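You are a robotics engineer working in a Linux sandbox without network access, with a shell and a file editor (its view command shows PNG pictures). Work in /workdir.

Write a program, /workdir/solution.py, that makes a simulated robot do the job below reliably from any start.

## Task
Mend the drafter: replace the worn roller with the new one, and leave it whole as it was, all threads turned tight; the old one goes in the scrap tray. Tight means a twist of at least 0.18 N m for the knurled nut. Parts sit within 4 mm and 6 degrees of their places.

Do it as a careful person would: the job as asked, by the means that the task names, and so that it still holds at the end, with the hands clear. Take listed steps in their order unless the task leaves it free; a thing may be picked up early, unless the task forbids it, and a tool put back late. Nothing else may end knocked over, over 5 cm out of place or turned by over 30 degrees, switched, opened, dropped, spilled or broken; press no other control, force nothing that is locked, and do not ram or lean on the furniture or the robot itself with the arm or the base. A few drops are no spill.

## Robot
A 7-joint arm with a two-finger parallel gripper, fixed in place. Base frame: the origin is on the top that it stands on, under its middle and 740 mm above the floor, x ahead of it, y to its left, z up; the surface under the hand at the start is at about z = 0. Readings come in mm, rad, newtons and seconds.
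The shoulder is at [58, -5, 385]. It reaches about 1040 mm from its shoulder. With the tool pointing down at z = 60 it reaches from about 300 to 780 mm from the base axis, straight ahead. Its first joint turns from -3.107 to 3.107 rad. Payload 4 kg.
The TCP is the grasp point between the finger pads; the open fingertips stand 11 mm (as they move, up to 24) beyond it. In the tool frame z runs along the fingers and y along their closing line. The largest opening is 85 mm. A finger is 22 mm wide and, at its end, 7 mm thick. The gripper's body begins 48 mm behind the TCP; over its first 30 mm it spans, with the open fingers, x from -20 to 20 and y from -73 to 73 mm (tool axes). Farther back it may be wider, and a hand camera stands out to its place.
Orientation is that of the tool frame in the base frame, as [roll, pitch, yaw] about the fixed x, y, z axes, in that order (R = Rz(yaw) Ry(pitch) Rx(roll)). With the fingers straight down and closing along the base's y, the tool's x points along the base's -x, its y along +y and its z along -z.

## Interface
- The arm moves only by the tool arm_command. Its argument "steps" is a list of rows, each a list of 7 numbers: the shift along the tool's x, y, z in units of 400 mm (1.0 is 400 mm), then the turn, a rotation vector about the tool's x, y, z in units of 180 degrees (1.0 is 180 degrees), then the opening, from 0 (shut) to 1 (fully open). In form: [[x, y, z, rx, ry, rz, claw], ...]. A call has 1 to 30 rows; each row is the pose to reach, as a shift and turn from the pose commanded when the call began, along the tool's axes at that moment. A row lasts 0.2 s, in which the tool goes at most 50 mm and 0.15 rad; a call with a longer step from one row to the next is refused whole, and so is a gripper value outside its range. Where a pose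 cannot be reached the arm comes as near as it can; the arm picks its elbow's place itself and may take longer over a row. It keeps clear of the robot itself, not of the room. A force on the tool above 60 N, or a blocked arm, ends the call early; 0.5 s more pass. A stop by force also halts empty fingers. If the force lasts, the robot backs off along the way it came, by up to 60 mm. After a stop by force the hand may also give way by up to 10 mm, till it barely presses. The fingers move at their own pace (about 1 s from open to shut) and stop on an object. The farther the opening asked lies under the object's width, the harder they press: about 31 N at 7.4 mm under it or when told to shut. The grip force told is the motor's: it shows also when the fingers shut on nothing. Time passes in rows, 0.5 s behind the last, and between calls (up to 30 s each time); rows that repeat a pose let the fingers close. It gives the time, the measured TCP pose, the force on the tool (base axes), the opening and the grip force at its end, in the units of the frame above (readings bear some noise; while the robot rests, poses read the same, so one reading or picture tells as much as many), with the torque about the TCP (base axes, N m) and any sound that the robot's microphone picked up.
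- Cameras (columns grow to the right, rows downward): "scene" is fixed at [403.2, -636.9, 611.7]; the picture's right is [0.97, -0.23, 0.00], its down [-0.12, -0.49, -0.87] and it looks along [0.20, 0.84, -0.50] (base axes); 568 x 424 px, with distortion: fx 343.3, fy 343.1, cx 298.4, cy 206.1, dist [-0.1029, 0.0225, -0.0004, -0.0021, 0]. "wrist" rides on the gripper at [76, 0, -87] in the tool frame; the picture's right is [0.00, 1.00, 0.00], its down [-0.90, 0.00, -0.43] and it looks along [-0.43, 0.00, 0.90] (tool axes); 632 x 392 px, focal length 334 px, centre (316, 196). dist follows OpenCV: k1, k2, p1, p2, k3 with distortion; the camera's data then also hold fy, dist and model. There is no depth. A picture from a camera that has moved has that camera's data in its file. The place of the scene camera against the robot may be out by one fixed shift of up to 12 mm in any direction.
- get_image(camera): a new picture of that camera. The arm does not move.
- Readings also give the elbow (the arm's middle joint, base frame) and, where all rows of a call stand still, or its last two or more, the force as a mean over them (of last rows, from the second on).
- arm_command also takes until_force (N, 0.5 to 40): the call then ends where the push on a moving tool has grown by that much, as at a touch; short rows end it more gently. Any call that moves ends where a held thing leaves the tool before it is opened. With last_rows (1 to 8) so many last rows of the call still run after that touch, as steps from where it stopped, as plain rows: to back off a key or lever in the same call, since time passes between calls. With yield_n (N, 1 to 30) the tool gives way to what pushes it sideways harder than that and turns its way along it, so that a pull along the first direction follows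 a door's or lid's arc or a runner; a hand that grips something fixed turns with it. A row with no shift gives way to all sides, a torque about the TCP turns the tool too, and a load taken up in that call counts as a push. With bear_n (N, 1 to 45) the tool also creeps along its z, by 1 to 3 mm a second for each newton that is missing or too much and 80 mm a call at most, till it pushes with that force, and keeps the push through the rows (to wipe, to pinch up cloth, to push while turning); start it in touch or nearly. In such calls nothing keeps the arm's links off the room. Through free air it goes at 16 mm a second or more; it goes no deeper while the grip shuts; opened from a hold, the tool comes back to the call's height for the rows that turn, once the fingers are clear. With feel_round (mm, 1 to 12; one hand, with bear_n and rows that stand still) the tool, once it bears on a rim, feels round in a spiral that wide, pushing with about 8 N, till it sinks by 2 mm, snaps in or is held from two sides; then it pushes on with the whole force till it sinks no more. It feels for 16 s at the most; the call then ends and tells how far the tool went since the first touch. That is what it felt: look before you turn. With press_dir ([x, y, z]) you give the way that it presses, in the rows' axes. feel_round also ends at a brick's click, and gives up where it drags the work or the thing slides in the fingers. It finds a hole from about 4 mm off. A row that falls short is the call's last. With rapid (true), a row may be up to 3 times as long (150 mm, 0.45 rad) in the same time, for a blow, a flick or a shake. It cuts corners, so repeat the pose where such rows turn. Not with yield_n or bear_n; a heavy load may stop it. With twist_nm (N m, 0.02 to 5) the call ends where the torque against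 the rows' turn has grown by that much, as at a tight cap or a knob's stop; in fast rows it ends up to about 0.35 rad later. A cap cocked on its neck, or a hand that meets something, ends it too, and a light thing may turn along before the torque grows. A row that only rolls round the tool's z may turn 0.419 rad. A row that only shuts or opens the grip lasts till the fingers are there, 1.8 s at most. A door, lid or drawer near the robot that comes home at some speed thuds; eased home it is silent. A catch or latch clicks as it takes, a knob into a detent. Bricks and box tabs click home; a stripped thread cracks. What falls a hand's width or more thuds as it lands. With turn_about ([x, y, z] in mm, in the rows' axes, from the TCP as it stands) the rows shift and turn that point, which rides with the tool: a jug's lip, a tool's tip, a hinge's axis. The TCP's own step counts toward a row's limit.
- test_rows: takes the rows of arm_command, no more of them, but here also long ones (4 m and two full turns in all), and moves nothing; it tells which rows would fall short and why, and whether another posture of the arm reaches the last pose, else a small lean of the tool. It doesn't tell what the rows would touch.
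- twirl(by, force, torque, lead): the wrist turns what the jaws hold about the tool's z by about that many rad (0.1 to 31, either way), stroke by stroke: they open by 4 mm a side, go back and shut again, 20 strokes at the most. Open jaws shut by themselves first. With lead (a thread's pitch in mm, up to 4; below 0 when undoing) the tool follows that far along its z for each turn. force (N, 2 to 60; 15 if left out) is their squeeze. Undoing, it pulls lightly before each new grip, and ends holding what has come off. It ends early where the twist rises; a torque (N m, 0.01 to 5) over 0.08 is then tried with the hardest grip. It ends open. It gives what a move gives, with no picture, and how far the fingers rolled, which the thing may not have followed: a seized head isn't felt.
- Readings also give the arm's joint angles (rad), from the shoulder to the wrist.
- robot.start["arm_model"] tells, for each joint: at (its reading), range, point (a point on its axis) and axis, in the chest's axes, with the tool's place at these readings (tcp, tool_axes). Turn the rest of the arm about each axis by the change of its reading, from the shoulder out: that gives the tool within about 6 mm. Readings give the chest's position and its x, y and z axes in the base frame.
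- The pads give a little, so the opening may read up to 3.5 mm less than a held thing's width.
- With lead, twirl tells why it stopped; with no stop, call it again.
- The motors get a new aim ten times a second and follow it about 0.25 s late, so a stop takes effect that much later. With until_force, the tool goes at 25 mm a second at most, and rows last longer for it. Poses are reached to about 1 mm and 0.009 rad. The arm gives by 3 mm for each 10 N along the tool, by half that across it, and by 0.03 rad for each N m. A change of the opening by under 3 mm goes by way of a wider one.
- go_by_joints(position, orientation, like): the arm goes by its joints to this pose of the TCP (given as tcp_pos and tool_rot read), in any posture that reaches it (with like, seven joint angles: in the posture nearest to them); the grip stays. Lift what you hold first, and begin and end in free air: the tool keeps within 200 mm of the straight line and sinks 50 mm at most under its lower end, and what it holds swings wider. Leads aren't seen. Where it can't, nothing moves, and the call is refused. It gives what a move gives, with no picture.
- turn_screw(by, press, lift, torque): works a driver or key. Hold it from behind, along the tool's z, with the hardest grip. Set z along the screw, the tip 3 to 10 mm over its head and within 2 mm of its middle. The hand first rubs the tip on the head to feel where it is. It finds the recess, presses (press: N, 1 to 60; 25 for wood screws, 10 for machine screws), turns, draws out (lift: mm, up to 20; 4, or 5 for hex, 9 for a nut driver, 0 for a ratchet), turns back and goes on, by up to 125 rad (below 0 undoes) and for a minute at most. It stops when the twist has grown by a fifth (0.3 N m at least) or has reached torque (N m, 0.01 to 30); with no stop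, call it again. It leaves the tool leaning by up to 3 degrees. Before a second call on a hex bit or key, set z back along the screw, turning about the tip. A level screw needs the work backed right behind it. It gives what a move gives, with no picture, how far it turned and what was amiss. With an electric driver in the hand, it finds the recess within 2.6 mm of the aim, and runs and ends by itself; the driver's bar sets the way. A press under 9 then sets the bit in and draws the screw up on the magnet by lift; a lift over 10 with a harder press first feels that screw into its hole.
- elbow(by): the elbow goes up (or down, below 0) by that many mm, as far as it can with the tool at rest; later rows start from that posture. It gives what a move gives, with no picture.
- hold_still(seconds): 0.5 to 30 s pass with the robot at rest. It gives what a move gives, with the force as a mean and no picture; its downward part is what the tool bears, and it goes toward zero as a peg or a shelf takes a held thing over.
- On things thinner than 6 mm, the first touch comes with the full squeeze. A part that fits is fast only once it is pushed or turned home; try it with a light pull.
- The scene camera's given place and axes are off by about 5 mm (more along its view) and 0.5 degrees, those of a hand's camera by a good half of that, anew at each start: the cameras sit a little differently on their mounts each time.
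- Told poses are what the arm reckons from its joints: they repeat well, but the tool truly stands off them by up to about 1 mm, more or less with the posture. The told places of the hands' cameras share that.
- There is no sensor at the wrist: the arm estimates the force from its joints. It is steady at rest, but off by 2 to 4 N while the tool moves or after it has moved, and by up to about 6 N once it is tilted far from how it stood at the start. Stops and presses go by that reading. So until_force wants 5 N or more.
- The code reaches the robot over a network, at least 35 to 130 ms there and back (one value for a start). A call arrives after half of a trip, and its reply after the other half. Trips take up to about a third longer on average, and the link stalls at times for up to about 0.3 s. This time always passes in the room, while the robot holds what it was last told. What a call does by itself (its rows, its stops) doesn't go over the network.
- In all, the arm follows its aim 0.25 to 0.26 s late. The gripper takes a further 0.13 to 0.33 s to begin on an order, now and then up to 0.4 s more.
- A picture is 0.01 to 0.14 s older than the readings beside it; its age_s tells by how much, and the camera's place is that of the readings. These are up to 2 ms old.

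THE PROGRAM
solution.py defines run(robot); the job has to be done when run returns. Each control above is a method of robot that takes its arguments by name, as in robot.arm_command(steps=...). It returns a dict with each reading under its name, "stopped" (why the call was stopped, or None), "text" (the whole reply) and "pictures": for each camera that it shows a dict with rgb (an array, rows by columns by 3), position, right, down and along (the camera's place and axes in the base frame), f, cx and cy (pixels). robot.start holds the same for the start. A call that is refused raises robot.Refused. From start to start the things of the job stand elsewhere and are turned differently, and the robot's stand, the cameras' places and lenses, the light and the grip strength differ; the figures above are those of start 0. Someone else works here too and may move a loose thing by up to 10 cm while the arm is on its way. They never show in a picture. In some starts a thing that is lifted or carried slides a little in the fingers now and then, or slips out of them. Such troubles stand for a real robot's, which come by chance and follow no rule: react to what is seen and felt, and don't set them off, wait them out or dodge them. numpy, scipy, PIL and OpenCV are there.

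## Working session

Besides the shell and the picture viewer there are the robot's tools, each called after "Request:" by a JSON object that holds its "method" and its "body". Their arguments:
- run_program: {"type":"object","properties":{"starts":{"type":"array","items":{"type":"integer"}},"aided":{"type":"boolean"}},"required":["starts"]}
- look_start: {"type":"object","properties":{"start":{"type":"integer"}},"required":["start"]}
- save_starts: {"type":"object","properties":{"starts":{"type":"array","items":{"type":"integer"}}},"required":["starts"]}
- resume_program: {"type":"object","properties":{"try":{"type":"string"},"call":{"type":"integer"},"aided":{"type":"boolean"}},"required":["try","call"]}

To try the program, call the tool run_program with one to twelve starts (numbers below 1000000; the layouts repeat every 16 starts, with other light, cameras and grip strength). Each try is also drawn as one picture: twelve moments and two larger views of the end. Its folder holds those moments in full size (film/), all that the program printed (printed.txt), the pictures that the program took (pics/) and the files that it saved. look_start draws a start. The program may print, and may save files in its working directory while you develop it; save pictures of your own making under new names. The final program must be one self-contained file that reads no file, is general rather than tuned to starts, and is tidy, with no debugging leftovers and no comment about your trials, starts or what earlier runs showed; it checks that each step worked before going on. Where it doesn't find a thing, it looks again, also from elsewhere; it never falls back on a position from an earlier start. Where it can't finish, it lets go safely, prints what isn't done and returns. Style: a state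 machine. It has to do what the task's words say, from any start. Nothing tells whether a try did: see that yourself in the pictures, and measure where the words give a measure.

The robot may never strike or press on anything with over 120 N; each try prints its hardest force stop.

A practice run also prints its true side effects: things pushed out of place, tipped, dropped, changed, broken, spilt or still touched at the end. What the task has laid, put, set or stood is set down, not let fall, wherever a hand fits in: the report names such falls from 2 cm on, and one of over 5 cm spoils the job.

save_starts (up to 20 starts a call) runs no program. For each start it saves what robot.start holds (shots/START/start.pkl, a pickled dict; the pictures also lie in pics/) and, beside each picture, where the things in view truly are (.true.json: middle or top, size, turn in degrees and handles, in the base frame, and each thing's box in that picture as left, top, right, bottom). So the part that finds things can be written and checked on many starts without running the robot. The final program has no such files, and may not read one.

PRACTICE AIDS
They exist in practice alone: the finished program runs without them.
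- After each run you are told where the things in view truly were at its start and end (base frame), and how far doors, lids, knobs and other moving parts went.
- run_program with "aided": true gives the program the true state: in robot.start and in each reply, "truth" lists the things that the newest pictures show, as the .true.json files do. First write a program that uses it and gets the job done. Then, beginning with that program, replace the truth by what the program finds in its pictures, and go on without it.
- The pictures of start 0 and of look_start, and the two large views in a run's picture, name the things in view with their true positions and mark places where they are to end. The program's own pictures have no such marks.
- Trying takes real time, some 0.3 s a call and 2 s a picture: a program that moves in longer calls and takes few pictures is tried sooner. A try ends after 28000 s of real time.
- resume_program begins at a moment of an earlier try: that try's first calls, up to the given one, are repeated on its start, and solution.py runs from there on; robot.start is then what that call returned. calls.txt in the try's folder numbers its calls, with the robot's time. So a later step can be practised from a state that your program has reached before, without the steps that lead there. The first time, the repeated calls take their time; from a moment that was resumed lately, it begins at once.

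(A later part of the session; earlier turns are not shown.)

```bash
cd /workdir && cat dev/build.py dev/tail.py; ls runs | tail -5
```

```text
import sys,glob,base64,zlib
s=''.join(open(f).read() for f in sorted(glob.glob('/workdir/src/*.py')))
if 'clean' not in sys.argv:
    s+=open('/workdir/dev/tail.py').read()
    st=[a for a in sys.argv if a.endswith('.pkl')]
    s+='_RESUME = %r\n_N0 = %d\n'%((base64.b64encode(zlib.compress(open(st[0],'rb').read())).decode(),int(st[0][-7:-4])) if st else (None,0))
    for a in sys.argv[1:]:
        if a.endswith('.py'): s+=open(a).read()
open('/workdir/solution.py','w').write(s); compile(s,'solution.py','exec'); print(len(s.split('\n')),'lines')


# ======================= development logging =======================
import pickle, traceback, builtins, time as _time
_LOG = []; _SET = [0]; _TMAX = 1900; _SMAX = 9
def _w(*a):
    with open('dbg.txt', 'a') as f: builtins.print(*a, file=f)
def print(*a):
    builtins.print(*a); _w('PRINT', *a); _SET[0] += 'Setback' in str(a[0])
def _P(T):
    if T is None: return 'None'
    r = Rotation.from_matrix(T[:3, :3]).as_euler('xyz', degrees=True)
    return '(%.1f %.1f %.1f | %.1f %.1f %.1f)' % (*T[:3, 3], *r)
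class _Proxy:
    def __init__(s, r): s._r = r; s.start = r.start; s.Refused = r.Refused; s.last = r.start; s.n = 0; s.job = None
    def __getattr__(s, name):
        def f(**k):
            o = getattr(s._r, name)(**k); s.n += 1
            if name == 'get_image':
                pic = o['pictures'][k['camera']]; b = s.job.bench
                _LOG.append(dict(n=s.n, cam=k['camera'], pic={a: v for a, v in pic.items() if a != 'rgb'}, truth=o.get('truth'),
                    state={a: v for a, v in s.last.items() if a not in ('pictures', 'truth')}, grey=s.job.eye.grey, mount=s.job.eye.mount, stand=b.stand, grip=b.grip, held=b.held and b.held.name,
                    parts=[(p.name, p.place.name, p.T, p.seat) for p in b.parts]))
                t = ''
                if o.get('truth') and b.held:
                    L = [x for x in o['truth'] if 'centre' in x and x['name'] != 'drafter stand']
                    x = min(L, key=lambda x: np.linalg.norm(np.array(x['centre']) - (s.job.arm.tool @ b.grip)[:3, 3])) if L else None
                    if x: t = 'true in hand %s %s tilt %s' % (x['name'], apply(inv(s.job.arm.tool), x['centre']).round(1), x.get('tilt'))
                if o.get('truth') and not b.held:
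                    t = ' '.join('%s%s t%s' % (x['name'][-3:], [int(c) for c in x['centre']], x['tilt']) for x in o['truth'] if x['name'] in ('knurled nut', 'weighting arm') and x['centre'][2] < 70 and np.linalg.norm(np.array(x['centre'][:2]) - s.job.arm.tool[:2, 3]) < 60)
                _w(s.n, 'pic', k['camera'], t)
            else:
                s.last = o
                if o['t'] - s.start['t'] > _TMAX or _SET[0] > _SMAX: raise KeyboardInterrupt
                T = pose(o['tcp_pos']); T[:3, :3] = Rotation.from_euler('xyz', o['tool_rot']).as_matrix()
                _w(s.n, name[:5], 't%.0f' % o['t'], 'n%d' % len(k.get('steps', [])), 'uf' * ('until_force' in k), o['tcp_pos'], 'roll %.2f tilt %.3f' % (roll_of(T), tilt_of(T)), 'F', o['wrist_force'], 'M', o['moment'][2], 'w', o['grip_width'], o['grip_force'],
                   o.get('fingers rolled', ''), (o['stopped'] or '')[:60], o.get('heard', ''))
            return o
        return f
def _wrap(cls, name, after):
    old = getattr(cls, name)
    def new(self, *a, **k):
        r = old(self, *a, **k); after(self, r, *a); return r
    setattr(cls, name, new)
_Fit = Fit
class Fit(_Fit):
    def __init__(s, views, model, guess, *a):
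        super().__init__(views, model, guess, *a)
        _w('    fit', len(views), 'v', sorted({x.colour for x in model if x.colour}), 'q%.2f' % s.quality, _P(s.T), 'd', _P(inv(guess) @ s.T), _P(s.mount) if len(a) > 2 else '')
_wrap(Eye, 'matches', lambda s, r, *a: _w('    matches', ['%.2f@%.0f,%.0f' % (c, *T[:2, 3]) for c, T in r]))
_wrap(Eye, 'check_grip', lambda s, r, *a: _w('    grip', _P(s.bench.grip @ DOWN)))
_wrap(Bench, 'parking', lambda s, r, p: _w('    parking', p.name, _P(r)))
_wrap(Eye, 'sight', lambda s, r, p: _w('    sight', p.name, _P(p.T), 'lift %.1f' % p.lift))
_wrap(Hand, 'choose_grasp', lambda s, r, p: _w('    grasp', _P(p.T @ r[0] @ r[1].tool @ DOWN), 'rel', _P(r[1].tool @ DOWN), 'hits', s.bench.hits(p.T @ r[0] @ r[1].tool, r[1].width + JAW_PLAY, p)))
_agreement, _settle, _QUIET = agreement, settle, []
def agreement(v, T, b):
    r = _agreement(v, T, b)
    if not _QUIET: _w('    agree', b[0].colour, '%.2f' % r)
    return r
def settle(v, k, g):
    _QUIET.append(1); r = _settle(v, k, g); _QUIET.pop(); _w('    settle %.2f' % r[0], _P(r[1]), 'guess', _P(g)); return r
_wrap(Hand, 'lower', lambda s, r, t: _w('    lower gap', r, 'off', _P(inv(t) @ s.arm.tool @ s.bench.grip)))
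def _step(s, r):
    _w('=====', r[0].name, r[1] and r[1].name, 'call', s.arm.robot.n)
    with open('log.pkl', 'wb') as f: pickle.dump(_LOG, f)
    with open('state_%03d.pkl' % s.arm.robot.n, 'wb') as f: pickle.dump(_freeze(s), f)
def _freeze(j):
    b = j.bench
    room = b.room and dict(bare=b.room.bare, xy=b.room.plan.xy, tall=[({k: x for k, x in v.__dict__.items() if k in ('camera', 'focal', 'centre', 'dist', 'clear', 'size')}, t) for v, t in b.room.tall.items()])
    return dict(b={k: getattr(b, k) for k in ('stand', 'tray', 'spurned', 'grip', 'grip_width')}, e=(j.eye.grey, j.eye.mount, j.hand.tried), room=room, opening=j.arm.opening, held=b.held and b.held.name,
                parts=[(p.name, p.seat, p.place.name, p.T, p.spot, p.tight, p.lift) for p in b.parts])
def _thaw(j, d):
    b = j.bench; b.__dict__.update(d['b']); j.arm.opening = d['opening']; j.eye.grey, j.eye.mount, _ = d['e']
    for name, seat, place, T, spot, tight, lift in d['parts']:
        kind = NUT if 'nut' in name else BAR if 'arm' in name else WORN_ROLLER if 'worn' in name else NEW_ROLLER
        p = Part(name, kind, seat, Place[place]); p.T, p.spot, p.tight, p.lift = T, spot, tight, lift; b.parts.append(p)
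        if name == d['held']: b.held = p
    by = {p.name: p for p in b.parts}
    j.worn, j.rollers, j.bar, j.nuts = by['worn roller'], [p for p in b.parts if p.kind is NEW_ROLLER], by['weighting arm'], [by['near nut'], by['far nut']]
    b.room = Room.__new__(Room); b.room.bare = d['room']['bare']; b.room.plan = Plan((0, 0), 10); b.room.plan.xy = d['room']['xy']; b.room.tall = {}
    for vd, t in d['room']['tall']:
        v = View.__new__(View); v.__dict__.update(vd); b.room.tall[v] = t
_wrap(Job, 'next_step', _step)
def run(robot):
    p = _Proxy(robot); p.job = Job(p)
    if _RESUME:
        import base64, zlib
        _thaw(p.job, pickle.loads(zlib.decompress(base64.b64decode(_RESUME)))); p.n = _N0
    try: p.job.run()
    except KeyboardInterrupt:
        print('DEV ABORT')
    except Exception:
        _w(traceback.format_exc()); builtins.print(traceback.format_exc()[-600:])
    with open('log.pkl', 'wb') as f: pickle.dump(_LOG, f)
021_start60
021_start62
021_start7
021_start8
021_start9
```

```bash
cd /workdir && cat src/30_view* src/32_shape* src/35_search* src/40_room*
```

```text
# ---------------------------------------------------------------- pictures

# Hue of each material against the bench top: (log red/green, log blue/green), tolerance.
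HUES = {
    "teal": ((-0.75, 0.04), (0.45, 0.35)),
    "red": ((0.80, -0.07), (0.38, 0.27)),
    "gold": ((0.20, -0.75), (0.26, 0.48)),
    "brown": ((0.33, -0.17), (0.19, 0.21)),
}
# Mix of red, green and blue that drops most at the rim of each material.
CONTRASTS = {
    "teal": (-1.0, 0.5, 0.5),
    "red": (1.0, -1.0, 0.0),
    "gold": (0.0, 1.0, -1.0),
    "brown": (1.0, -0.5, -0.5),
    "dark": (-0.6, 0.0, -0.2),
}


def bench_colour(rgb):
    """The commonest greyish colour of a picture, which is that of the bench top."""
    pixels = cv2.blur(rgb, (5, 5))[::4, ::4].reshape(-1, 3).astype(float) + 4
    hue = np.log(pixels[:, [0, 2]] / pixels[:, [1]])
    keep = (pixels[:, 1] > 65) & (pixels.max(1) < 235) & (np.abs(hue - (0.02, -0.11)) < 0.16).all(1)
    if keep.sum() < 100:
        return np.array([122.0, 120.0, 108.0])
    for reach in (0.08, 0.05, 0.04):
        near = keep & (np.abs(hue - np.median(hue[keep], axis=0)) < reach).all(1)
        keep = near if near.sum() > 50 else keep
    return np.median(pixels[keep], axis=0)


def camera_pose(picture):
    T = pose(picture["position"])
    axes = np.array([picture["right"], picture["down"], picture["along"]], float).T
    T[:3, :3] = Rotation.from_matrix(axes).as_matrix()
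    return T


class View:
    """One picture, white-balanced on the bench top, with its camera."""

    def __init__(self, picture, grey=None):
        rgb = picture["rgb"]
        self.grey = grey = bench_colour(rgb) if grey is None else grey
        self.rgb = (rgb.astype(np.float32) + 4) * (grey.mean() / grey).astype(np.float32)
        self.size = np.array(rgb.shape[1::-1])
        self.camera = camera_pose(picture)
        self.focal = np.array([picture["f"], picture.get("fy") or picture["f"]])
        self.centre = np.array([picture["cx"], picture["cy"]])
        self.dist = picture.get("dist")
        self.clear = np.ones(rgb.shape[:2], np.uint8)
        log = np.log(cv2.GaussianBlur(self.rgb, (0, 0), 0.8))
        self.hue = log[..., [0, 2]] - log[..., [1]]
        self.light = log.mean(axis=2)
        self.maps = {}

    def pixels(self, local):
        """Pixels of points given in the camera's frame."""
        xy = local[:, :2] / np.maximum(local[:, 2:], 5.0)
        if self.dist is not None:
            r2 = np.minimum((xy ** 2).sum(1, keepdims=True), 2.0)
            xy = xy * (1 + self.dist[0] * r2 + self.dist[1] * r2 ** 2)
        return xy * self.focal + self.centre

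    def project(self, points):
        return self.pixels(apply(inv(self.camera), points))

    def without(self, solids, margin=3):
        """The same view, in which what these solids (base frame) cover is not to be trusted."""
        cover = np.zeros_like(self.clear)
        for solid in solids:
            cv2.fillConvexPoly(cover, cv2.convexHull(np.round(self.project(solid)).astype(np.int32)), 1)
        view = copy.copy(self)
        view.clear = self.clear & (1 - cv2.dilate(cover, patch(2 * margin + 1)))
        return view

    def likeness(self, colour):
        """From 0 to 1, how much each pixel has the material's hue."""
        if colour not in self.maps:
            middle, tolerance = np.array(HUES[colour], np.float32)
            off = np.linalg.norm((self.hue - middle) / tolerance, axis=2)
            self.maps[colour] = np.clip(2.5 * (1.2 - off), 0, 1)
        return self.maps[colour]

    def contrast(self, colour):
        key = colour, "contrast"
        if key not in self.maps:
            mix = self.rgb @ np.array(CONTRASTS[colour], np.float32)
            self.maps[key] = cv2.GaussianBlur(mix, (0, 0), 0.8)
        return self.maps[key]


def patch(size):
    return np.ones((size, size), np.uint8)


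def sample(image, uv):
    uv = np.asarray(uv, np.float32)
    grid = uv if uv.ndim == 3 else uv[:, None]
    values = cv2.remap(image, grid[..., 0], grid[..., 1], cv2.INTER_LINEAR)
    return values if uv.ndim == 3 else values[:, 0]


# ---------------------------------------------------------------- fitting a model to pictures

def outline(view, T, model):
    """Points on the visible outline of each solid: (colour, model points, outward normals)."""
    clear = view.clear.copy()
    for solid in reversed(model):
        uv = view.project(apply(T, solid.points))
        ring = cv2.convexHull(uv.astype(np.float32), returnPoints=False)[:, 0]
        if solid.colour and len(ring) > 2:
            ring = np.append(ring, ring[0])
            sides = np.diff(uv[ring], axis=0)
            arc = np.r_[0, np.cumsum(np.linalg.norm(sides, axis=1) + 1e-9)]
            at = np.arange(1.0, arc[-1], np.clip(arc[-1] / 80, 2.0, 8.0))[:2000]
            k = np.searchsorted(arc, at) - 1
            share = ((at - arc[k]) / (arc[k + 1] - arc[k]))[:, None]
            points = solid.points[ring[k]] * (1 - share) + solid.points[ring[k + 1]] * share
            normals = sides[k, ::-1] * (1, -1) / (arc[k + 1] - arc[k])[:, None]
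            if len(at):
                here = view.project(apply(T, points))
                seen = (sample(clear, here) > 0) & (here > 3).all(1) & (here < view.size - 4).all(1)
                seen &= (points - solid.points.mean(0)) @ T[2, :3] > solid.above
                if seen.any():
                    yield solid.colour, points[seen], normals[seen] * (-1 if solid.hollow else 1)
        if not solid.hollow:
            hull = cv2.convexHull(np.round(uv).astype(np.int32))
            cv2.fillConvexPoly(clear, hull, 0)
            cv2.polylines(clear, [hull], True, 0, 5)


def find_rim(view, colour, uv, normals, reach):
    """How far along each normal the material ends (px), and whether it clearly does."""
    steps = np.arange(-reach - 1.5, reach + 1.6, 0.5)
    by_hue = reach > 4 and colour in HUES
    image = view.likeness(colour) if by_hue else view.contrast(colour)
    rays = uv[:, None] + steps[None, :, None] * normals[:, None]
    profile = sample(image, np.clip(rays, 0, view.size - 1))
    drop = profile[:, :-4] - profile[:, 4:]
    steps = steps[2:-2]
    best = np.argmax(drop * (1 - 0.4 * np.abs(steps) / reach), axis=1)
    rows = np.arange(len(uv))
    for _ in range(2):
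        best = np.clip(best, 1, len(steps) - 2)
        best += np.argmax([drop[rows, best + d] for d in (-1, 0, 1)], axis=0) - 1
    inner = np.clip(best, 1, len(steps) - 2)
    before, peak, after = (drop[rows, inner + d] for d in (-1, 0, 1))
    offset = steps[inner] + 0.25 * (before - after) / np.minimum(before - 2 * peak + after, -1e-6)
    return offset, (best == inner) & (peak > (0.25 if by_hue else 6.0))


class Fit:
    """The pose T at which a model's outline lies best on the rims in some views.

    spread tells how far T may lie from the guess, as shifts (mm) and turns (rad) in its own
    axes. With mount_spread, the camera's error on its mount is found as well. quality is the
    share of the visible outline that lies on a rim.
    """

    def __init__(self, views, model, guess, spread, reach=12, mount_spread=(FIXED,) * 6):
        scale = np.r_[spread, mount_spread].astype(float)
        x = np.zeros(12)
        self.quality = 0.0
        for r in [r for r in (24, 24, 12, 12, 6, 6) if r <= reach] + [3, 3, 2, 2]:
            self.T, self.mount = guess @ pose(x[:3], x[3:6]), pose(x[6:9], x[9:])
            slopes, offsets, total = self.measure(views, model, r)
            if len(offsets) < 12:
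                self.quality = 0.0
                return
            slopes, step = slopes * scale, np.zeros(12)
            for cut in (r, r / 2, r / 3, r / 4):
                weight = 1 / (1 + ((offsets - slopes @ step) / cut) ** 2) ** 2 / max(1.0, r / 3) ** 2
                weighted = slopes.T * weight
                step = np.linalg.solve(weighted @ slopes + np.eye(12), weighted @ offsets - x / scale)
            x += step * scale
            self.quality = np.sum(np.abs(offsets - slopes @ step) < 1.0) / total
        self.T, self.mount = guess @ pose(x[:3], x[3:6]), pose(x[6:9], x[9:])

    def measure(self, views, model, reach):
        slopes, offsets, total = [np.zeros((0, 12))], [np.zeros(0)], 0
        for view in views:
            to_camera = inv(view.camera @ self.mount) @ self.T
            for colour, points, normals in outline(view, view.camera @ to_camera, model):
                local = apply(to_camera, points)
                offset, good = find_rim(view, colour, view.pixels(local), normals, reach)
                slope = normals * view.focal / local[:, 2:]
                slope = np.c_[slope, -(slope * local[:, :2]).sum(1) / local[:, 2]]
                own = slope @ to_camera[:3, :3]
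                slopes.append(np.c_[own, np.cross(points, own), -slope, -np.cross(local, slope)][good])
                offsets.append(offset[good])
                total += len(points)
        return np.vstack(slopes), np.concatenate(offsets), total


def agreement(view, T, body):
    """Up to 1: how well these solids at this pose are filled with their colour and it ends around them."""
    local = [apply(inv(view.camera) @ T, solid.points) for solid in body]
    shapes = [view.pixels(points) for points in local]
    rim = int(np.clip(5 * view.focal[0] / max(local[0][0, 2], 1), 3, 10))
    low = np.clip(np.vstack(shapes).min(axis=0) - rim, 0, view.size).astype(int)
    high = np.clip(np.vstack(shapes).max(axis=0) + rim + 1, 0, view.size).astype(int)
    if (high - low).min() < 2:
        return 0.0
    window = np.s_[low[1]:high[1], low[0]:high[0]]
    clear, likeness = view.clear[window], view.likeness(body[0].colour)[window]
    inside, area = np.zeros(clear.shape, np.uint8), 1.0
    for shape in shapes:
        hull = cv2.convexHull(np.round(16 * (shape - low)).astype(np.int32))
        cv2.fillConvexPoly(inside, hull, 1, shift=4)
        area += cv2.contourArea(hull) / 16 ** 2
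    around = (cv2.dilate(inside, patch(2 * rim + 1)) - inside) & clear
    inside &= clear
    seen = min(1.0, 3 * cv2.countNonZero(inside) / area)
    return seen * (cv2.mean(likeness, inside)[0] - cv2.mean(likeness, around)[0])


def faces(view, T):
    """The cosine of the angle under which the view sees the top of a part."""
    camera = apply(inv(T), view.camera[:3, 3])
    return camera[2] / np.linalg.norm(camera)


def shows_collar(views, T):
    """Whether the top of the nut at this pose bears the collar, which belongs underneath."""
    turns, radii = np.linspace(0, 2 * np.pi, 48, endpoint=False), np.arange(6.5, 13.0)
    face = apply(T, [r * unit(turn) + NUT.size[2] * UP for turn in turns for r in radii])
    rays = [sample(view.light, view.project(face)).reshape(len(turns), -1) for view in views if faces(view, T) > 0.6]
    return bool(rays) and np.median(np.abs(np.diff(rays, 2)).max(axis=2)) > 0.08


def right_way_up(views, T):
    """The evidence that the weighting arm at this pose is plain on top and has its dark saddles below."""
    total = 0.0
    for view in views:
        top = sample(view.likeness("red"), view.project(apply(T, SADDLES + BAR.size[2] * UP))).mean()
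        saddles, beside = (sample(view.light, view.project(apply(T, SADDLES + (x, 0, -7)))).mean() for x in (0, 25))
        total += max(0.0, faces(view, T)) * (top - 0.6) + max(0.0, beside - saddles)
    return total


def settle(views, kind, guess):
    """How well the views agree with a part that lies anyhow near the guess, and its pose."""
    def posed(x):
        return level(x[:3], yaw_of(guess) + x[5]) @ pose(turn=(0, x[4], 0)) @ pose(turn=(x[3], 0, 0))

    def score(T):
        return np.mean([agreement(view, T, kind.body) for view in views])

    bounds = [(x - 30, x + 30) for x in guess[:2, 3]] + [(4, 125)] + [(-turn, turn) for turn in kind.askew]
    T = posed(differential_evolution(lambda x: -score(posed(x)), bounds, popsize=12, maxiter=60, tol=0.003,
                                     recombination=0.9, polish=False).x)
    fits = [Fit(views, kind.model, start, kind.fallen) for start in (level(T[:3, 3], yaw_of(T)), T)]
    fit = max(fits, key=lambda fit: fit.quality * (fit.T[2, 2] > -0.1))
    if fit.quality > 0.6:
        T = fit.T
        if kind is NUT and shows_collar(views, T):
            T = T @ pose(4 * UP) @ DOWN
    if kind is BAR:
        T = max(T, T @ pose(8.5 * UP) @ rolled(180), key=lambda T: right_way_up(views, T))
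    return score(T), T


# ---------------------------------------------------------------- searching the bench

class Plan:
    """A square grid on which views are laid together as if seen from straight above."""

    def __init__(self, centre, half, cell=3.0):
        steps = np.arange(-half, half + cell, cell)
        self.cell = cell
        self.xy = np.dstack(np.meshgrid(centre[0] + steps, centre[1] + steps))

    def layer(self, views, image_of, height):
        """The mean of the views' images on a level plane; 0 where none of them sees it."""
        points = np.dstack([self.xy, np.full(self.xy.shape[:2], height)]).reshape(-1, 3)
        total = count = 0
        for view in views:
            uv = view.project(points).reshape(self.xy.shape)
            seen = sample(view.clear, uv).astype(np.float32)
            total, count = total + seen * sample(image_of(view), uv), count + seen
        return total / np.maximum(count, 1)

    def stencil(self, solids, yaw):
        """A filter that answers 1 to a colour that fills these solids and ends around them."""
        half = int((max(np.hypot(*solid.points[:, :2].T).max() for solid in solids) + 20) / self.cell)
        inside = np.zeros((2 * half + 1,) * 2, np.uint8)
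        for solid in solids:
            corners = apply(level((0, 0, 0), yaw), solid.points)[:, :2] / self.cell + half
            cv2.fillConvexPoly(inside, cv2.convexHull(np.round(corners).astype(np.int32)), 1)
        away = cv2.distanceTransform(1 - inside, cv2.DIST_L2, 3) * self.cell
        around = (away > 6) & (away < 18)
        return (inside / inside.sum() - around / around.sum()).astype(np.float32)

    def search(self, views, model, height, heading, count=5):
        """The level poses, within a quarter turn of a heading, where the model's colours match best."""
        layers = []
        for colour in sorted({solid.colour for solid in model} & set(HUES)):
            solids = [solid for solid in model if solid.colour == colour and not solid.hollow]
            middle = height + np.mean([solid.points[:, 2].mean() for solid in solids])
            layers.append((self.layer(views, lambda view: view.likeness(colour), middle), solids))
        yaws = heading + np.arange(-18, 18) * np.pi / 36
        scores = np.array([np.mean([cv2.filter2D(image, -1, self.stencil(solids, yaw),
                                                 borderType=cv2.BORDER_CONSTANT)
                                    for image, solids in layers], axis=0) for yaw in yaws])
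        best, found = scores.max(axis=0), []
        for _ in range(count):
            cell = np.unravel_index(np.argmax(best), best.shape)
            yaw = yaws[np.argmax(scores[:, cell[0], cell[1]])]
            found.append((best[cell], level((*self.xy[cell], height), yaw)))
            best[np.linalg.norm(self.xy - self.xy[cell], axis=2) < 30] = -1
        return found


class Room:
    """Where the bench top is bare and where tall things stand, from views around the stand."""

    def __init__(self, views, stand):
        ring = apply(stand, [(145 * np.cos(a), 110 * np.sin(a), 0) for a in np.arange(0, 6.28, 0.1)])
        bare = {view: self.bare_top(view, ring) for view in views}
        self.tall = {view: self.tall_things(view, bare[view]) for view in views}
        self.plan = Plan(stand[:3, 3], 450)
        self.bare = (self.plan.layer(views, bare.get, 0.0) > 0.6).astype(np.uint8)

    @staticmethod
    def bare_top(view, ring):
        """The even grey areas that reach up to a ring of points around the stand."""
        light = cv2.GaussianBlur(view.light, (0, 0), 1.0)
        slope = np.hypot(cv2.Sobel(light, -1, 1, 0), cv2.Sobel(light, -1, 0, 1)) / 8
        grey = (np.abs(cv2.blur(view.hue, (5, 5))) < (0.10, 0.11)).all(axis=2) & (view.clear > 0)
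        even = grey & (slope < 0.03) & (light > np.median(light[grey]) - 0.6)
        _, areas = cv2.connectedComponents(cv2.erode(even.astype(np.uint8), patch(3)), connectivity=4)
        uv = np.round(view.project(ring)).astype(int)
        uv = uv[((uv >= 0) & (uv < view.size)).all(axis=1)]
        labels, hits = np.unique(areas[uv[:, 1], uv[:, 0]], return_counts=True)
        return cv2.dilate(np.isin(areas, labels[(labels > 0) & (hits >= 3)]).astype(np.float32), patch(5))

    @staticmethod
    def tall_things(view, bare):
        """The pale areas that are not bench: paper, walls and the arm itself."""
        grey = (np.abs(cv2.blur(view.hue, (5, 5))) < 0.16).all(axis=2) & (view.clear > 0)
        pale = grey & (bare == 0) & (view.light > np.median(view.light[grey]))
        pale = cv2.morphologyEx(pale.astype(np.uint8), cv2.MORPH_OPEN, patch(7))
        pale = cv2.morphologyEx(pale, cv2.MORPH_CLOSE, patch(21))
        for shape in cv2.findContours(pale, cv2.RETR_EXTERNAL, cv2.CHAIN_APPROX_SIMPLE)[0]:
            cv2.fillConvexPoly(pale, cv2.convexHull(shape), int(cv2.contourArea(shape) > 1500))
        return pale

    def blocked(self, points):
        """Which points may lie in a tall thing: no view sees past them or the ground below."""
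        both = np.vstack([points, points * (1, 1, 0)])
        seen = free = np.zeros(len(both), bool)
        for view, tall in self.tall.items():
            uv = view.project(both)
            here = sample(view.clear, uv) > 0
            seen, free = seen | here, free | (here & (sample(tall, uv) == 0))
        return seen[len(points):] & ~free.reshape(2, -1).any(axis=0) & (points[:, 2] < TALLEST)

    def cluttered(self, points):
        """Which points are not over the bare bench top."""
        return sample(self.bare, (points[:, :2] - self.plan.xy[0, 0]) / self.plan.cell) == 0

    def clearance(self, taken):
        """For each cell of the plan, the distance to what is not bare or is taken by these solids."""
        bare = self.bare.copy()
        for points in taken:
            corners = np.round((points[:, :2] - self.plan.xy[0, 0]) / self.plan.cell).astype(np.int32)
            cv2.fillConvexPoly(bare, cv2.convexHull(corners), 0)
        return cv2.distanceTransform(np.pad(bare, 1), cv2.DIST_L2, 3)[1:-1, 1:-1] * self.plan.cell
```

```bash
cd /workdir && cat src/50_arm* src/60_bench*
```

```text
# ---------------------------------------------------------------- the arm

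SHOULDER = np.array([60.0, 0.0, 385.0])
WRIST = (0.0, 0.0, -310.0)
WRIST_REACH = (252.0, 715.0)
UPPER_ARM, FOREARM = 420.8, 314.3
ROLL_LIMIT = 2.85
FULL_OPENING = 85.0
JAW_PLAY = 14.0
WIDTH_PLAY = 3.5
TRAVEL_HEIGHT = 160.0
SAFE_HEIGHT = 330.0
SURVEY_HEIGHT = 390.0

# Points on the gripper's body, the camera and the wrist, in the tool's frame.
HAND = np.vstack([box((-20, 0, 20), (-68, -46, -24, 24, 46, 68), (-46, -80)),
                  box((45, 75, 105), (-48, -24, 0, 24, 48), (-70, -110)),
                  cylinder(54, np.arange(-115, -345, -25), 2)[::3]])


class Setback(Exception):
    """A step did not work out and has to be tried again."""


def fingers(opening):
    """The solids of the two fingers at this opening, in the tool's frame."""
    tip, half = 24.2 - 13.2 * (opening / FULL_OPENING) ** 2.7, opening / 2
    pads = [box((-11, 0, 11), (s * half, s * (half + 8)), (tip - 38, tip - 15, tip)) for s in SIDES]
    links = [np.vstack([box((-18, 0, 18), (s * half, s * (half + 18)), (tip - 32, tip - 45)),
                        box((-20, 20), (s * 10, s * 73), (-48, -60))]) for s in SIDES]
    return pads + links


def azimuth(place):
    return np.arctan2(place[1] - SHOULDER[1], place[0] - SHOULDER[0])


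def radius(place):
    return np.hypot(place[0] - SHOULDER[0], place[1] - SHOULDER[1])


def at_radius(place, distance):
    return SHOULDER * (1, 1, 0) + distance * unit(azimuth(place)) + place[2] * UP


def tool_pose(place, roll, lean=(0, 0, 0)):
    """The tool pointing down; at a roll of 0 the wrist is mid-range, with the camera outward."""
    return level(place, azimuth(place)) @ pose(turn=lean) @ level((0, 0, 0), roll - np.pi) @ DOWN


def lookout(place, roll):
    """A tool pose from which the hand's camera overlooks a place."""
    return tool_pose(at_radius(np.r_[place[:2], SURVEY_HEIGHT], np.clip(radius(place) - 60, 300, 600)), roll)


def lean_of(T):
    """The turn that tips the tool away from pointing down, in axes that face outward."""
    pointing = apply(level((0, 0, 0), -azimuth(T[:3, 3])), T[:3, 2])
    return np.cross(pointing, UP) / np.sinc(tilt_of(T) / np.pi)


def roll_of(T):
    return -yaw_of(inv(tool_pose(T[:3, 3], 0, lean_of(T))) @ T)


def straightened(T, height):
    """The tool pointing down at this height, with the same roll."""
    return brought_in(tool_pose(np.r_[T[:2, 3], height], roll_of(T)))


def in_reach(T):
    return WRIST_REACH[0] < np.linalg.norm(apply(T, WRIST) - SHOULDER) < WRIST_REACH[1]


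def against_forearm(T):
    """The way the tool points, in axes with x along the forearm and z toward the elbow's outside."""
    reach = apply(T, WRIST) - SHOULDER
    span = np.linalg.norm(reach)
    at_wrist = np.arccos(np.clip((FOREARM ** 2 + span ** 2 - UPPER_ARM ** 2) / (2 * FOREARM * span), -1, 1))
    forearm = level((0, 0, 0), azimuth(reach + SHOULDER)) @ pose(turn=(0, at_wrist - np.arcsin(reach[2] / span), 0))
    return apply(inv(forearm), T[:3, 2])


def brought_in(T):
    """The pose shifted toward the middle of the arm's range till it is in reach."""
    for _ in range(60):
        if in_reach(T):
            break
        T = pose(5 * np.sign(480 - radius(T[:3, 3])) * unit(azimuth(T[:3, 3]))) @ T
    return T


class Arm:
    """Moves the tool. Each move is planned from the measured pose, which cancels its offset."""

    def __init__(self, robot):
        self.robot = robot
        self.reading = robot.start
        self.opening = min(robot.start["grip_width"], FULL_OPENING)
        self.stalled = False

    @property
    def tool(self):
        T = pose(self.reading["tcp_pos"])
        T[:3, :3] = Rotation.from_euler("xyz", self.reading["tool_rot"]).as_matrix()
        return T

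    @property
    def width(self):
        return self.reading["grip_width"]

    @property
    def roll(self):
        last_joint = self.reading["joint angles"][6]
        return last_joint + wrap(roll_of(self.tool) - last_joint)

    def call(self, name, **arguments):
        """Runs one of the robot's controls and tells why it stopped, if it did."""
        try:
            self.reading = getattr(self.robot, name)(**arguments)
        except self.robot.Refused as refusal:
            raise Setback(f"{name} was refused: {refusal}") from refusal
        return self.reading["stopped"]

    def rows(self, steps, **limits):
        """Sends poses given in the frame of the tool as it is commanded now."""
        rows = [np.r_[step[:3, 3] / 400, turn_of(step) / np.pi, self.opening / FULL_OPENING] for step in steps]
        return self.call("arm_command", steps=np.array(rows).tolist(), **limits)

    def path(self, goal, stride=None):
        """Poses a row apart, on a line that keeps clear of the base and within the wrist's range."""
        stride = stride or (47.0 if self.opening else 25.0)
        rolls = self.roll, self.roll + wrap(roll_of(goal) - self.roll)
        if abs(rolls[1]) > max(ROLL_LIMIT + 0.1, abs(rolls[0]) + 0.1):
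            rolls = rolls[0], roll_of(goal)
        ends = [np.r_[T[:3, 3], roll, lean_of(T)] for T, roll in zip((self.tool, goal), rolls)]
        nearest = min(radius(end) for end in ends)
        for count in range(int(np.linalg.norm((ends[1] - ends[0])[:3]) / stride) + 1, 400):
            stops = np.linspace(*ends, count + 1)
            poses = [tool_pose(at_radius(s, max(radius(s), nearest)), s[3], s[4:]) for s in stops]
            steps = [inv(a) @ b for a, b in zip(poses, poses[1:])]
            if all(np.linalg.norm(s[:3, 3]) < 48 and np.linalg.norm(turn_of(s)) < 0.145 for s in steps):
                break
        return poses[1:]

    def follow(self, poses, **limits):
        """Goes through the poses and tells why it stopped, if it did."""
        origin, poses = self.tool, poses + poses[-1:]
        for first in range(0, len(poses), 20):
            leg = poses[first:first + 20]
            stopped = self.rows([inv(origin) @ T for T in leg], **limits)
            origin = leg[-1]
            if stopped:
                return stopped
            if np.linalg.norm(self.tool[:3, 3] - origin[:3, 3]) > 8:
                self.stalled = True
                return "out of reach"
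        return None

    def go(self, poses):
        stopped = self.follow(poses)
        if stopped:
            raise Setback(f"a move ended early: {stopped}")

    def move(self, goal):
        self.go(self.path(goal))

    def feel(self, goal, force=8):
        """Moves gently and tells whether something stopped the tool, twice at one place."""
        touched = None
        for _ in range(6):
            stopped = self.follow(self.path(goal, 2.5), until_force=force)
            if not stopped:
                return False
            if "left the tool" in stopped:
                raise Setback("the part slipped out of the fingers")
            if touched is not None and np.linalg.norm(self.tool[:3, 3] - touched) < 0.7:
                break
            touched = self.tool[:3, 3]
        return True

    def spin(self, angle, pull=0.0, pace=0.41, **limits):
        """Draws the tool back by `pull`, then rolls it, anticlockwise from above; tells why it stopped."""
        turns = np.linspace(0, -angle, int(np.ceil(abs(angle) / pace)) + 1)
        return self.rows([pose((0, 0, -pull), (0, 0, turn)) for turn in [*turns, -angle]], **limits)

    def rise_to(self, height):
        """Goes straight up. Above the travel height the tool also straightens."""
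        rise = min(height, TRAVEL_HEIGHT) - self.tool[2, 3]
        if rise > 5:
            self.move(brought_in(raised(self.tool, rise)))
        if self.tool[2, 3] < height - 10:
            self.move(straightened(self.tool, height))

    def set_jaws(self, opening):
        self.opening = opening
        self.rows([np.eye(4)] * 3)

    def unfold(self, goal):
        """Goes to this pose in the plain posture, with the elbow on top."""
        try:
            self.call("go_by_joints", position=goal[:3, 3].tolist(),
                      orientation=Rotation.from_matrix(goal[:3, :3]).as_euler("xyz").tolist(),
                      like=[float(azimuth(goal[:3, 3])), 0.3, 0.0, 1.55, 0.0, 1.3, float(roll_of(goal))])
        except Setback as setback:
            print(f"{setback}; going there in the present posture")
        self.move(goal)

    def untwist(self):
        """After a stall, or if shoulder or wrist have flipped over, unfolds the arm high over the bench."""
        _, _, swing, _, swivel, bend, _ = self.reading["joint angles"]
        if self.stalled or abs(swing) > 2.0 or abs(swivel) > 2.2 or bend < -0.5:
            self.follow(self.path(straightened(self.tool, SURVEY_HEIGHT)))
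            self.unfold(lookout(self.tool[:3, 3], 0.0))
            self.stalled = False


# ---------------------------------------------------------------- the workplace

LOW_THINGS = 45.0  # over the tray, the spare roller's cradle and all that lies on the bench
CARRY_GAP = 15.0


class Part:
    """A part of the drafter: its seat on the stand, and the pose T where it was last known."""

    def __init__(self, name, kind, seat, place=Place.SEATED):
        self.name, self.kind, self.seat, self.place = name, kind, seat, place
        self.T = self.spot = None
        self.lift, self.tight = 0.0, False


def easiest(options, cost):
    costs = [cost(option) for option in options]
    if not costs or min(costs) == np.inf:
        raise Setback("the place is out of reach")
    return options[int(np.argmin(costs))]


class Bench:
    """Knows where the stand, the tray and the parts are, and gets the hand about among them."""

    def __init__(self, arm):
        self.arm = arm
        self.stand = self.tray = self.room = None
        self.parts, self.spurned = [], []
        self.held, self.grip, self.grip_width = None, np.eye(4), 0.0

    # -- where things are

    def seated(self):
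        return assembly([(part.kind, raised(part.seat, part.lift))
                         for part in self.parts if part.place is Place.SEATED])

    @property
    def held_upright(self):
        return self.grip[2, 2] < -0.88

    def placed(self):
        return [part for part in self.parts if part is not self.held and part.place is not Place.LOST]

    @staticmethod
    def solids(parts):
        return [apply(part.T, solid.points) for part in parts for solid in part.kind.model]

    def load(self, tool):
        """The solids of the held part at this tool pose."""
        return [apply(tool @ self.grip, solid.points) for solid in self.held.kind.model] if self.held else []

    def set_stand(self, T):
        self.stand = T
        for part in self.parts:
            if part.place is Place.SEATED:
                part.T = T @ raised(part.seat, part.lift)

    def set_lift(self, nut, lift):
        nut.lift = float(np.clip(lift, 0, THREAD))
        self.set_stand(self.stand)

    def in_tray(self, part):
        return (np.abs((inv(self.tray) @ part.T)[:3, 3]) < (60, 45, 25)).all()

    def place_of(self, part):
        """What a part's pose says about its state."""
        off = inv(self.stand @ part.seat) @ part.T
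        x, y, z = off[:3, 3]
        if part.kind is NUT:
            seated = np.hypot(x, y) < 4 and -3 < z < THREAD + 3 and off[2, 2] > 0.98
        else:
            seated = abs(x) < 5 and abs(y) < 3.5 and abs(z) < 3 and abs(off[0, 0]) > 0.998 and off[2, 2] > 0.98
        if seated:
            return Place.SEATED
        if part.kind is WORN_ROLLER and self.in_tray(part):
            return Place.SCRAPPED
        if part.kind is NEW_ROLLER and tilt_of(part.T) < 0.2 and part.T[2, 3] < 30:
            return Place.PARKED
        return Place.ASTRAY

    # -- moving about

    def tops(self, points, margin, target=None):
        """How high the stand and the parts, but for the target, reach within a margin around each point."""
        heights = np.full(len(points), -np.inf)
        things = [(part.T, part.kind.body) for part in self.placed() if part is not target]
        for frame, solids in [(self.stand, FRAME)] + things:
            unturned = level((0, 0, 0), -yaw_of(frame))
            flat = apply(unturned, points)[:, :2]
            for solid in solids:
                corners = apply(unturned @ frame, solid.points)
                low, high = corners.min(axis=0), corners.max(axis=0)
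                over = ((flat > low[:2] - margin) & (flat < high[:2] + margin)).all(axis=1)
                heights[over] = np.maximum(heights[over], high[2])
        return heights

    def load_points(self):
        """Points around the held part, in the tool's frame."""
        if not self.held:
            return np.zeros((0, 3))
        length, width, height = self.held.kind.size
        return apply(self.grip, box(np.linspace(-length, length, 11), (-width, width), (-height, height)))

    def hits(self, T, opening=None, target=None):
        """How many points of the hand and its load may run into something; sure ones count fourfold."""
        hand = apply(T, HAND)
        tips = apply(T, np.vstack(fingers(self.arm.width if opening is None else opening)))
        hand_hits = hand[:, 2] < np.maximum(self.tops(hand, 7, target), 0) + 4
        tip_hits = tips[:, 2] < np.maximum(self.tops(tips, 0.5, target), -1)
        low = (hand[:, 2] < LOW_THINGS) & self.room.cluttered(hand)
        tall = self.room.blocked(np.vstack([hand, tips[2::9], apply(T, self.load_points())]))
        return 4 * (hand_hits.sum() + tip_hits.sum()) + low.sum() + tall.sum()

    def effort(self, T, opening=None, target=None):
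        """How awkward a tool pose is to work in."""
        if T[2, 2] > -0.45 or not (in_reach(T) and in_reach(backed(T, 40))):
            return np.inf
        roll = roll_of(T)
        if abs(roll) > ROLL_LIMIT or against_forearm(raised(T, TRAVEL_HEIGHT - T[2, 3]))[0] < -0.4:
            return np.inf
        stretched = max(0.0, 0.55 + against_forearm(T)[2])  # a straight wrist is apt to flip over
        return (2.5 * self.hits(T, opening, target) + tilt_of(T) * (6 + 60 * stretched)
                + max(0.0, abs(roll) - 1.6) + 0.1 * abs(roll - self.arm.roll))

    def clear_height(self, T):
        """The least height of this tool pose at which the hand and its load pass over what lies there."""
        points = apply(T, np.vstack([HAND, self.load_points(), *fingers(self.arm.width)]))
        floor = np.maximum(self.tops(points, 20) + CARRY_GAP, LOW_THINGS)
        return T[2, 3] + (floor - points[:, 2]).max()

    def obstructed(self, poses):
        hits = [self.hits(T) for T in poses] if self.room else [0]
        return max(hits) > max(hits[0], hits[-1])

    def travel(self, goal, height=TRAVEL_HEIGHT):
        """Brings the tool over the goal at this height, by a way that is clear."""
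        goal = brought_in(raised(goal, height - goal[2, 3]))
        self.arm.untwist()
        self.arm.rise_to(min(height, SAFE_HEIGHT))
        if self.obstructed([self.arm.tool] + self.arm.path(goal)):
            self.arm.rise_to(SAFE_HEIGHT)
            self.arm.move(straightened(goal, max(height, SAFE_HEIGHT)))
        self.arm.move(goal)

    def carry(self, goal):
        """Brings the load to the goal or over it, no higher than the things on the way call for."""
        arm = self.arm
        arm.untwist()
        poses = [arm.tool] + arm.path(raised(goal, arm.tool[2, 3] - goal[2, 3]), 20.0)
        needs = np.array([self.clear_height(T) for T in poses])
        needs[-1] = max(needs[-1], goal[2, 3])
        rows = np.arange(len(poses))
        heights = (needs - 20 * np.abs(rows - rows[:, None])).max(axis=1)
        poses = [brought_in(raised(T, height - T[2, 3])) for T, height in zip(poses, heights)]
        if self.obstructed(poses):
            self.travel(goal, max(TRAVEL_HEIGHT, heights.max()))
            poses = poses[-1:]
        arm.go(arm.path(poses[0]) + poses[1:])

    def bare_places(self, part, spacing):
        """Poses so far apart in which the part has room on the bench, as (cost, pose), best first."""
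        length, width, height = part.kind.size
        taken = self.solids([other for other in self.placed() if other is not part]) + self.spurned
        taken += [apply(self.stand, FRAME[0].points), apply(self.tray, TRAY[0].points)]
        taken += [apply(other.spot, solid.points) for other in self.parts for solid in other.kind.body
                  if other is not part and other.spot is not None]
        clearance, plan = self.room.clearance(taken), self.room.plan
        step = int(spacing / plan.cell)
        places = plan.xy[::step, ::step].reshape(-1, 2)
        places = places[np.abs(radius(places.T) - 485) < 195]
        away = np.linalg.norm(places - part.T[:2, 3], axis=1)
        options = []
        for yaw in np.arange(0, np.pi, np.pi / 18 if length > width else np.pi):
            spine = places[:, None] + np.outer(np.linspace(-1, 1, 13) * (length - width), unit(yaw)[:2])
            margin = sample(clearance, (spine - plan.xy[0, 0]) / plan.cell).min(axis=1) - width
            costs = 0.2 * np.maximum(0, 40 - margin) + 0.01 * away
            options += [(costs[k], level((*places[k], height), yaw))
                        for k in np.argsort(costs)[:80] if margin[k] > 10]
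        return sorted(options, key=lambda option: option[0])[:80]

    def parking(self, part):
        """A bare place on the bench near the part, with room for the hand."""
        hold = part.kind.holds[0]
        tools = [spin @ hold.tool for spin in spins(4 if part.kind is NUT else 2)]
        return easiest(self.bare_places(part, 12), lambda option: option[0] + min(
            self.effort(option[1] @ T, hold.width + JAW_PLAY, part) for T in tools))[1]
```

```bash
cd /workdir && cat src/65_eye*
```

```text
# ---------------------------------------------------------------- looking

class Eye:
    """Takes pictures and keeps what the bench knows up to date."""

    def __init__(self, robot, arm, bench):
        self.robot, self.arm, self.bench = robot, arm, bench
        self.grey, self.mount = None, np.eye(4)

    # -- pictures

    def picture(self, camera):
        return self.robot.get_image(camera=camera)["pictures"][camera]

    def look(self):
        view = View(self.picture("wrist"), self.grey)
        view.camera = view.camera @ self.mount
        hand = [apply(self.arm.tool, solid) for solid in fingers(self.arm.width)]
        return view.without(hand, 3 if self.bench.room else 12)

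    def rolls(self):
        return sorted((1.57, 0.0, -1.57), reverse=bool(self.arm.roll > 0))

    def look_around(self, place):
        """Yields views of a place from high above, in three directions."""
        if not self.bench.held:
            self.arm.opening = FULL_OPENING
        for roll in self.rolls():
            self.bench.travel(lookout(place, roll), SURVEY_HEIGHT)
            yield self.look()

    def look_closely(self, place):
        """Yields views of a place from as low as the hand has room, in three directions."""
        for roll in self.rolls():
            for height in (max(TRAVEL_HEIGHT, place[2] + 120), 260, SAFE_HEIGHT):
                tool = brought_in(tool_pose(np.r_[place[:2], height], roll))
                if not self.bench.hits(tool):
                    break
            self.bench.travel(tool, height)
            yield self.look()

    def alone(self, view, thing, body):
        """The view without the load and the known things of the same colour as this one."""
        bench, colour = self.bench, body[0].colour
        solids = bench.solids([part for part in bench.placed()
                               if part is not thing and part.kind.body[0].colour == colour])
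        if thing is not None and colour == TRAY[0].colour:
            solids.append(apply(bench.tray, TRAY[0].points))
        return view.without(solids + bench.load(self.arm.tool))

    # -- finding things

    def matches(self, plan, views, model, heights, heading):
        """Scores and poses where the model's colours show, best first, leaving out the leaflet's pictures."""
        room = self.bench.room
        found = [(score, T) for height in heights for score, T in plan.search(views, model, height, heading)
                 if score > 0.3 and not (room and room.blocked(T[None, :3, 3])[0])]
        found.sort(key=lambda match: -match[0])
        return [match for k, match in enumerate(found) if all(flat_gap(match[1], T) > 25 for _, T in found[:k])]

    def spot(self, views, model, height, spread, near, half=450):
        """The level pose of the model's best match around the pose `near`; None if there is no good one."""
        best, found = 0.6, None
        for score, guess in self.matches(Plan(near[:3, 3], half), views, model, [height], yaw_of(near)):
            fit = Fit(views, model, guess, spread)
            if score + 0.5 * fit.quality > best:
                best, found = score + 0.5 * fit.quality, fit.T if fit.quality > 0.2 else guess
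        return found

    def spot_stand(self, views, near):
        return self.spot(views, self.bench.seated() if self.bench.parts else WHOLE, 0.0, STANDING, near, 400)

    def spot_tray(self, views, near):
        return self.spot([self.alone(view, None, TRAY) for view in views], TRAY, 0.0, STANDING, near)

    def likely_places(self, model, height, last):
        """Yields where to look for a thing: where it was, where the fixed camera shows it, all round."""
        heading = 0.0
        if last is not None:
            heading = yaw_of(last)
            yield last
        scene = View(self.picture("scene"))
        for _, T in self.matches(Plan(SHOULDER, 860, 4.0), [scene], model, [height], heading)[:2]:
            yield T
        middle = azimuth((self.arm.tool if self.bench.stand is None else self.bench.stand)[:3, 3])
        for turn in (0.0, 0.7, -0.7):
            yield level(SHOULDER + 520 * unit(middle + turn), heading)

    def hunt(self, name, model, last, spot):
        """Looks from one place after another till spot(views, near) finds the thing."""
        for near in self.likely_places(model, 0.0, last):
            for view in self.look_around(near[:3, 3]):
                T = spot([view], near)
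                if T is not None:
                    return T
        raise Setback(f"the {name} is nowhere to be seen")

    def find_tray(self):
        self.bench.tray = self.hunt("tray", TRAY, self.bench.tray, self.spot_tray)

    def find(self, part):
        """Searches for a part that may lie anywhere and anyhow, and tells whether it was found."""
        bench, kind = self.bench, part.kind
        heights = kind.size[2] + np.array([3, 45, 85])
        for near in self.likely_places(kind.model, heights[0], part.T):
            wide = [self.alone(view, part, kind.body) for view in self.look_around(near[:3, 3])]
            for _, guess in self.matches(Plan(near[:3, 3], 400), wide, kind.model, heights, yaw_of(near))[:2]:
                close = [self.alone(view, part, kind.body) for view in self.look_closely(guess[:3, 3])]
                score, T = settle(close, kind, guess)
                if score > max(0.42, kind.visible):
                    part.T = T
                    part.place = bench.place_of(part)
                    bench.set_stand(bench.stand)
                    return True
        return False

    # -- checking things from close by

    def shows(self, view, part):
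        least = part.kind.visible * (0.6 if part.place is Place.ASTRAY else 1.0)
        return agreement(self.alone(view, part, part.kind.body), part.T, part.kind.body) > least

    def sight(self, part):
        """Updates the part's pose. If it is not where it should be, it counts as lost."""
        view, kind = self.look(), part.kind
        if part.place is Place.SEATED:
            self.check_stand(view)
        views = [self.alone(view, part, kind.body)]
        if part.place is Place.SEATED and kind is NUT:
            seat = self.bench.stand @ part.seat
            self.bench.set_lift(part, Fit(views, kind.model, raised(seat, THREAD / 2), ON_STUD).T[2, 3] - seat[2, 3])
        if part.place is Place.PARKED:
            part.T = Fit(views, kind.model, part.T, kind.lying, 24).T
        if not self.shows(view, part):
            part.place = Place.LOST
            raise Setback(f"the {part.name} is not where it should be")

    def check_stand(self, view):
        """Updates the stand's pose. If it is not there, finds it anew."""
        bench = self.bench
        fit = Fit([view.without(bench.load(self.arm.tool))], bench.seated(), bench.stand, NUDGED)
        if fit.quality < 0.35:
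            bench.set_stand(self.hunt("drafter", bench.seated(), bench.stand, self.spot_stand))
            raise Setback("the drafter was not where it had been")
        bench.set_stand(fit.T)

    def check_tray(self):
        """Updates the tray's pose. If it is not there, finds it anew."""
        view = self.alone(self.look(), None, TRAY)
        T = Fit([view], TRAY, self.bench.tray, STANDING, 24).T
        if agreement(view, T, TRAY) < 0.8:
            self.find_tray()
            raise Setback("the tray was not where it had been")
        self.bench.tray = T

    def check_grip(self, view):
        """Updates the held part's pose in the hand, where it may have slid."""
        bench, kind = self.bench, self.bench.held.kind
        if abs(self.arm.width - bench.grip_width) > WIDTH_PLAY:
            raise Setback(f"the {bench.held.name} is not between the fingers")
        fits = {slide: Fit([view], kind.model, raised(self.arm.tool @ bench.grip, -slide), kind.gripped, 24)
                for slide in (0, 3, 6, 9)}
        fit = fits[max(fits, key=lambda slide: fits[slide].quality - 0.012 * slide)]
        if fit.quality > 0.4:
            bench.grip = inv(self.arm.tool) @ fit.T

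    # -- the first look round

    def survey(self):
        """Finds the stand and its worn roller, calibrates the hand's camera and maps the bench."""
        bench = self.bench
        bench.room, bench.parts = None, []
        self.arm.rise_to(SURVEY_HEIGHT)
        self.arm.opening = FULL_OPENING
        stand = self.find_stand()
        wide = list(self.look_around(stand[:3, 3]))
        stand = Fit(wide, WHOLE, stand, STANDING, 12, MOUNT_ERROR).T
        bench.parts = self.list_parts(wide, stand)
        close = []
        for roll in self.rolls()[::2]:
            bench.travel(tool_pose((stand @ bench.parts[-2].seat)[:3, 3], roll), 145)
            close.append(self.look())
        fit = Fit(wide + close, bench.seated(), stand, STANDING, 12, MOUNT_ERROR)
        if fit.quality < 0.5:
            raise Setback("the views of the drafter don't agree")
        self.mount = self.mount @ fit.mount
        for view in wide:
            view.camera = view.camera @ fit.mount
        bench.set_stand(fit.T)
        bench.room = Room(wide, bench.stand)
        return wide

    def find_stand(self):
        for near in self.likely_places(WHOLE, 0.0, None):
            self.arm.unfold(lookout(near[:3, 3], 1.57))
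            view = self.look()
            stand = self.spot_stand([view], near)
            if stand is not None:
                self.grey = view.grey
                return level((*stand[:2, 3], 0), yaw_of(stand))
        raise Setback("the drafter is nowhere to be seen")

    @staticmethod
    def list_parts(views, stand):
        """The rollers, the weighting arm and the nuts; the roller that is not teal is the worn one."""
        teal = [np.mean([sample(view.likeness("teal"), view.project(apply(stand @ seat, COT_TOPS))) for view in views])
                for seat in ROLLER_SEATS]
        if min(teal) > 0.5 * np.median(teal):
            raise Setback("no roller looks worn")
        rollers = [Part("worn roller", WORN_ROLLER, seat) if share == min(teal) else Part("roller", NEW_ROLLER, seat)
                   for share, seat in zip(teal, ROLLER_SEATS)]
        seats = sorted(NUT_SEATS, key=lambda seat: radius((stand @ seat)[:3, 3]))
        return rollers + [Part("weighting arm", BAR, BAR_SEAT), Part("near nut", NUT, seats[0]),
                          Part("far nut", NUT, seats[1])]
```

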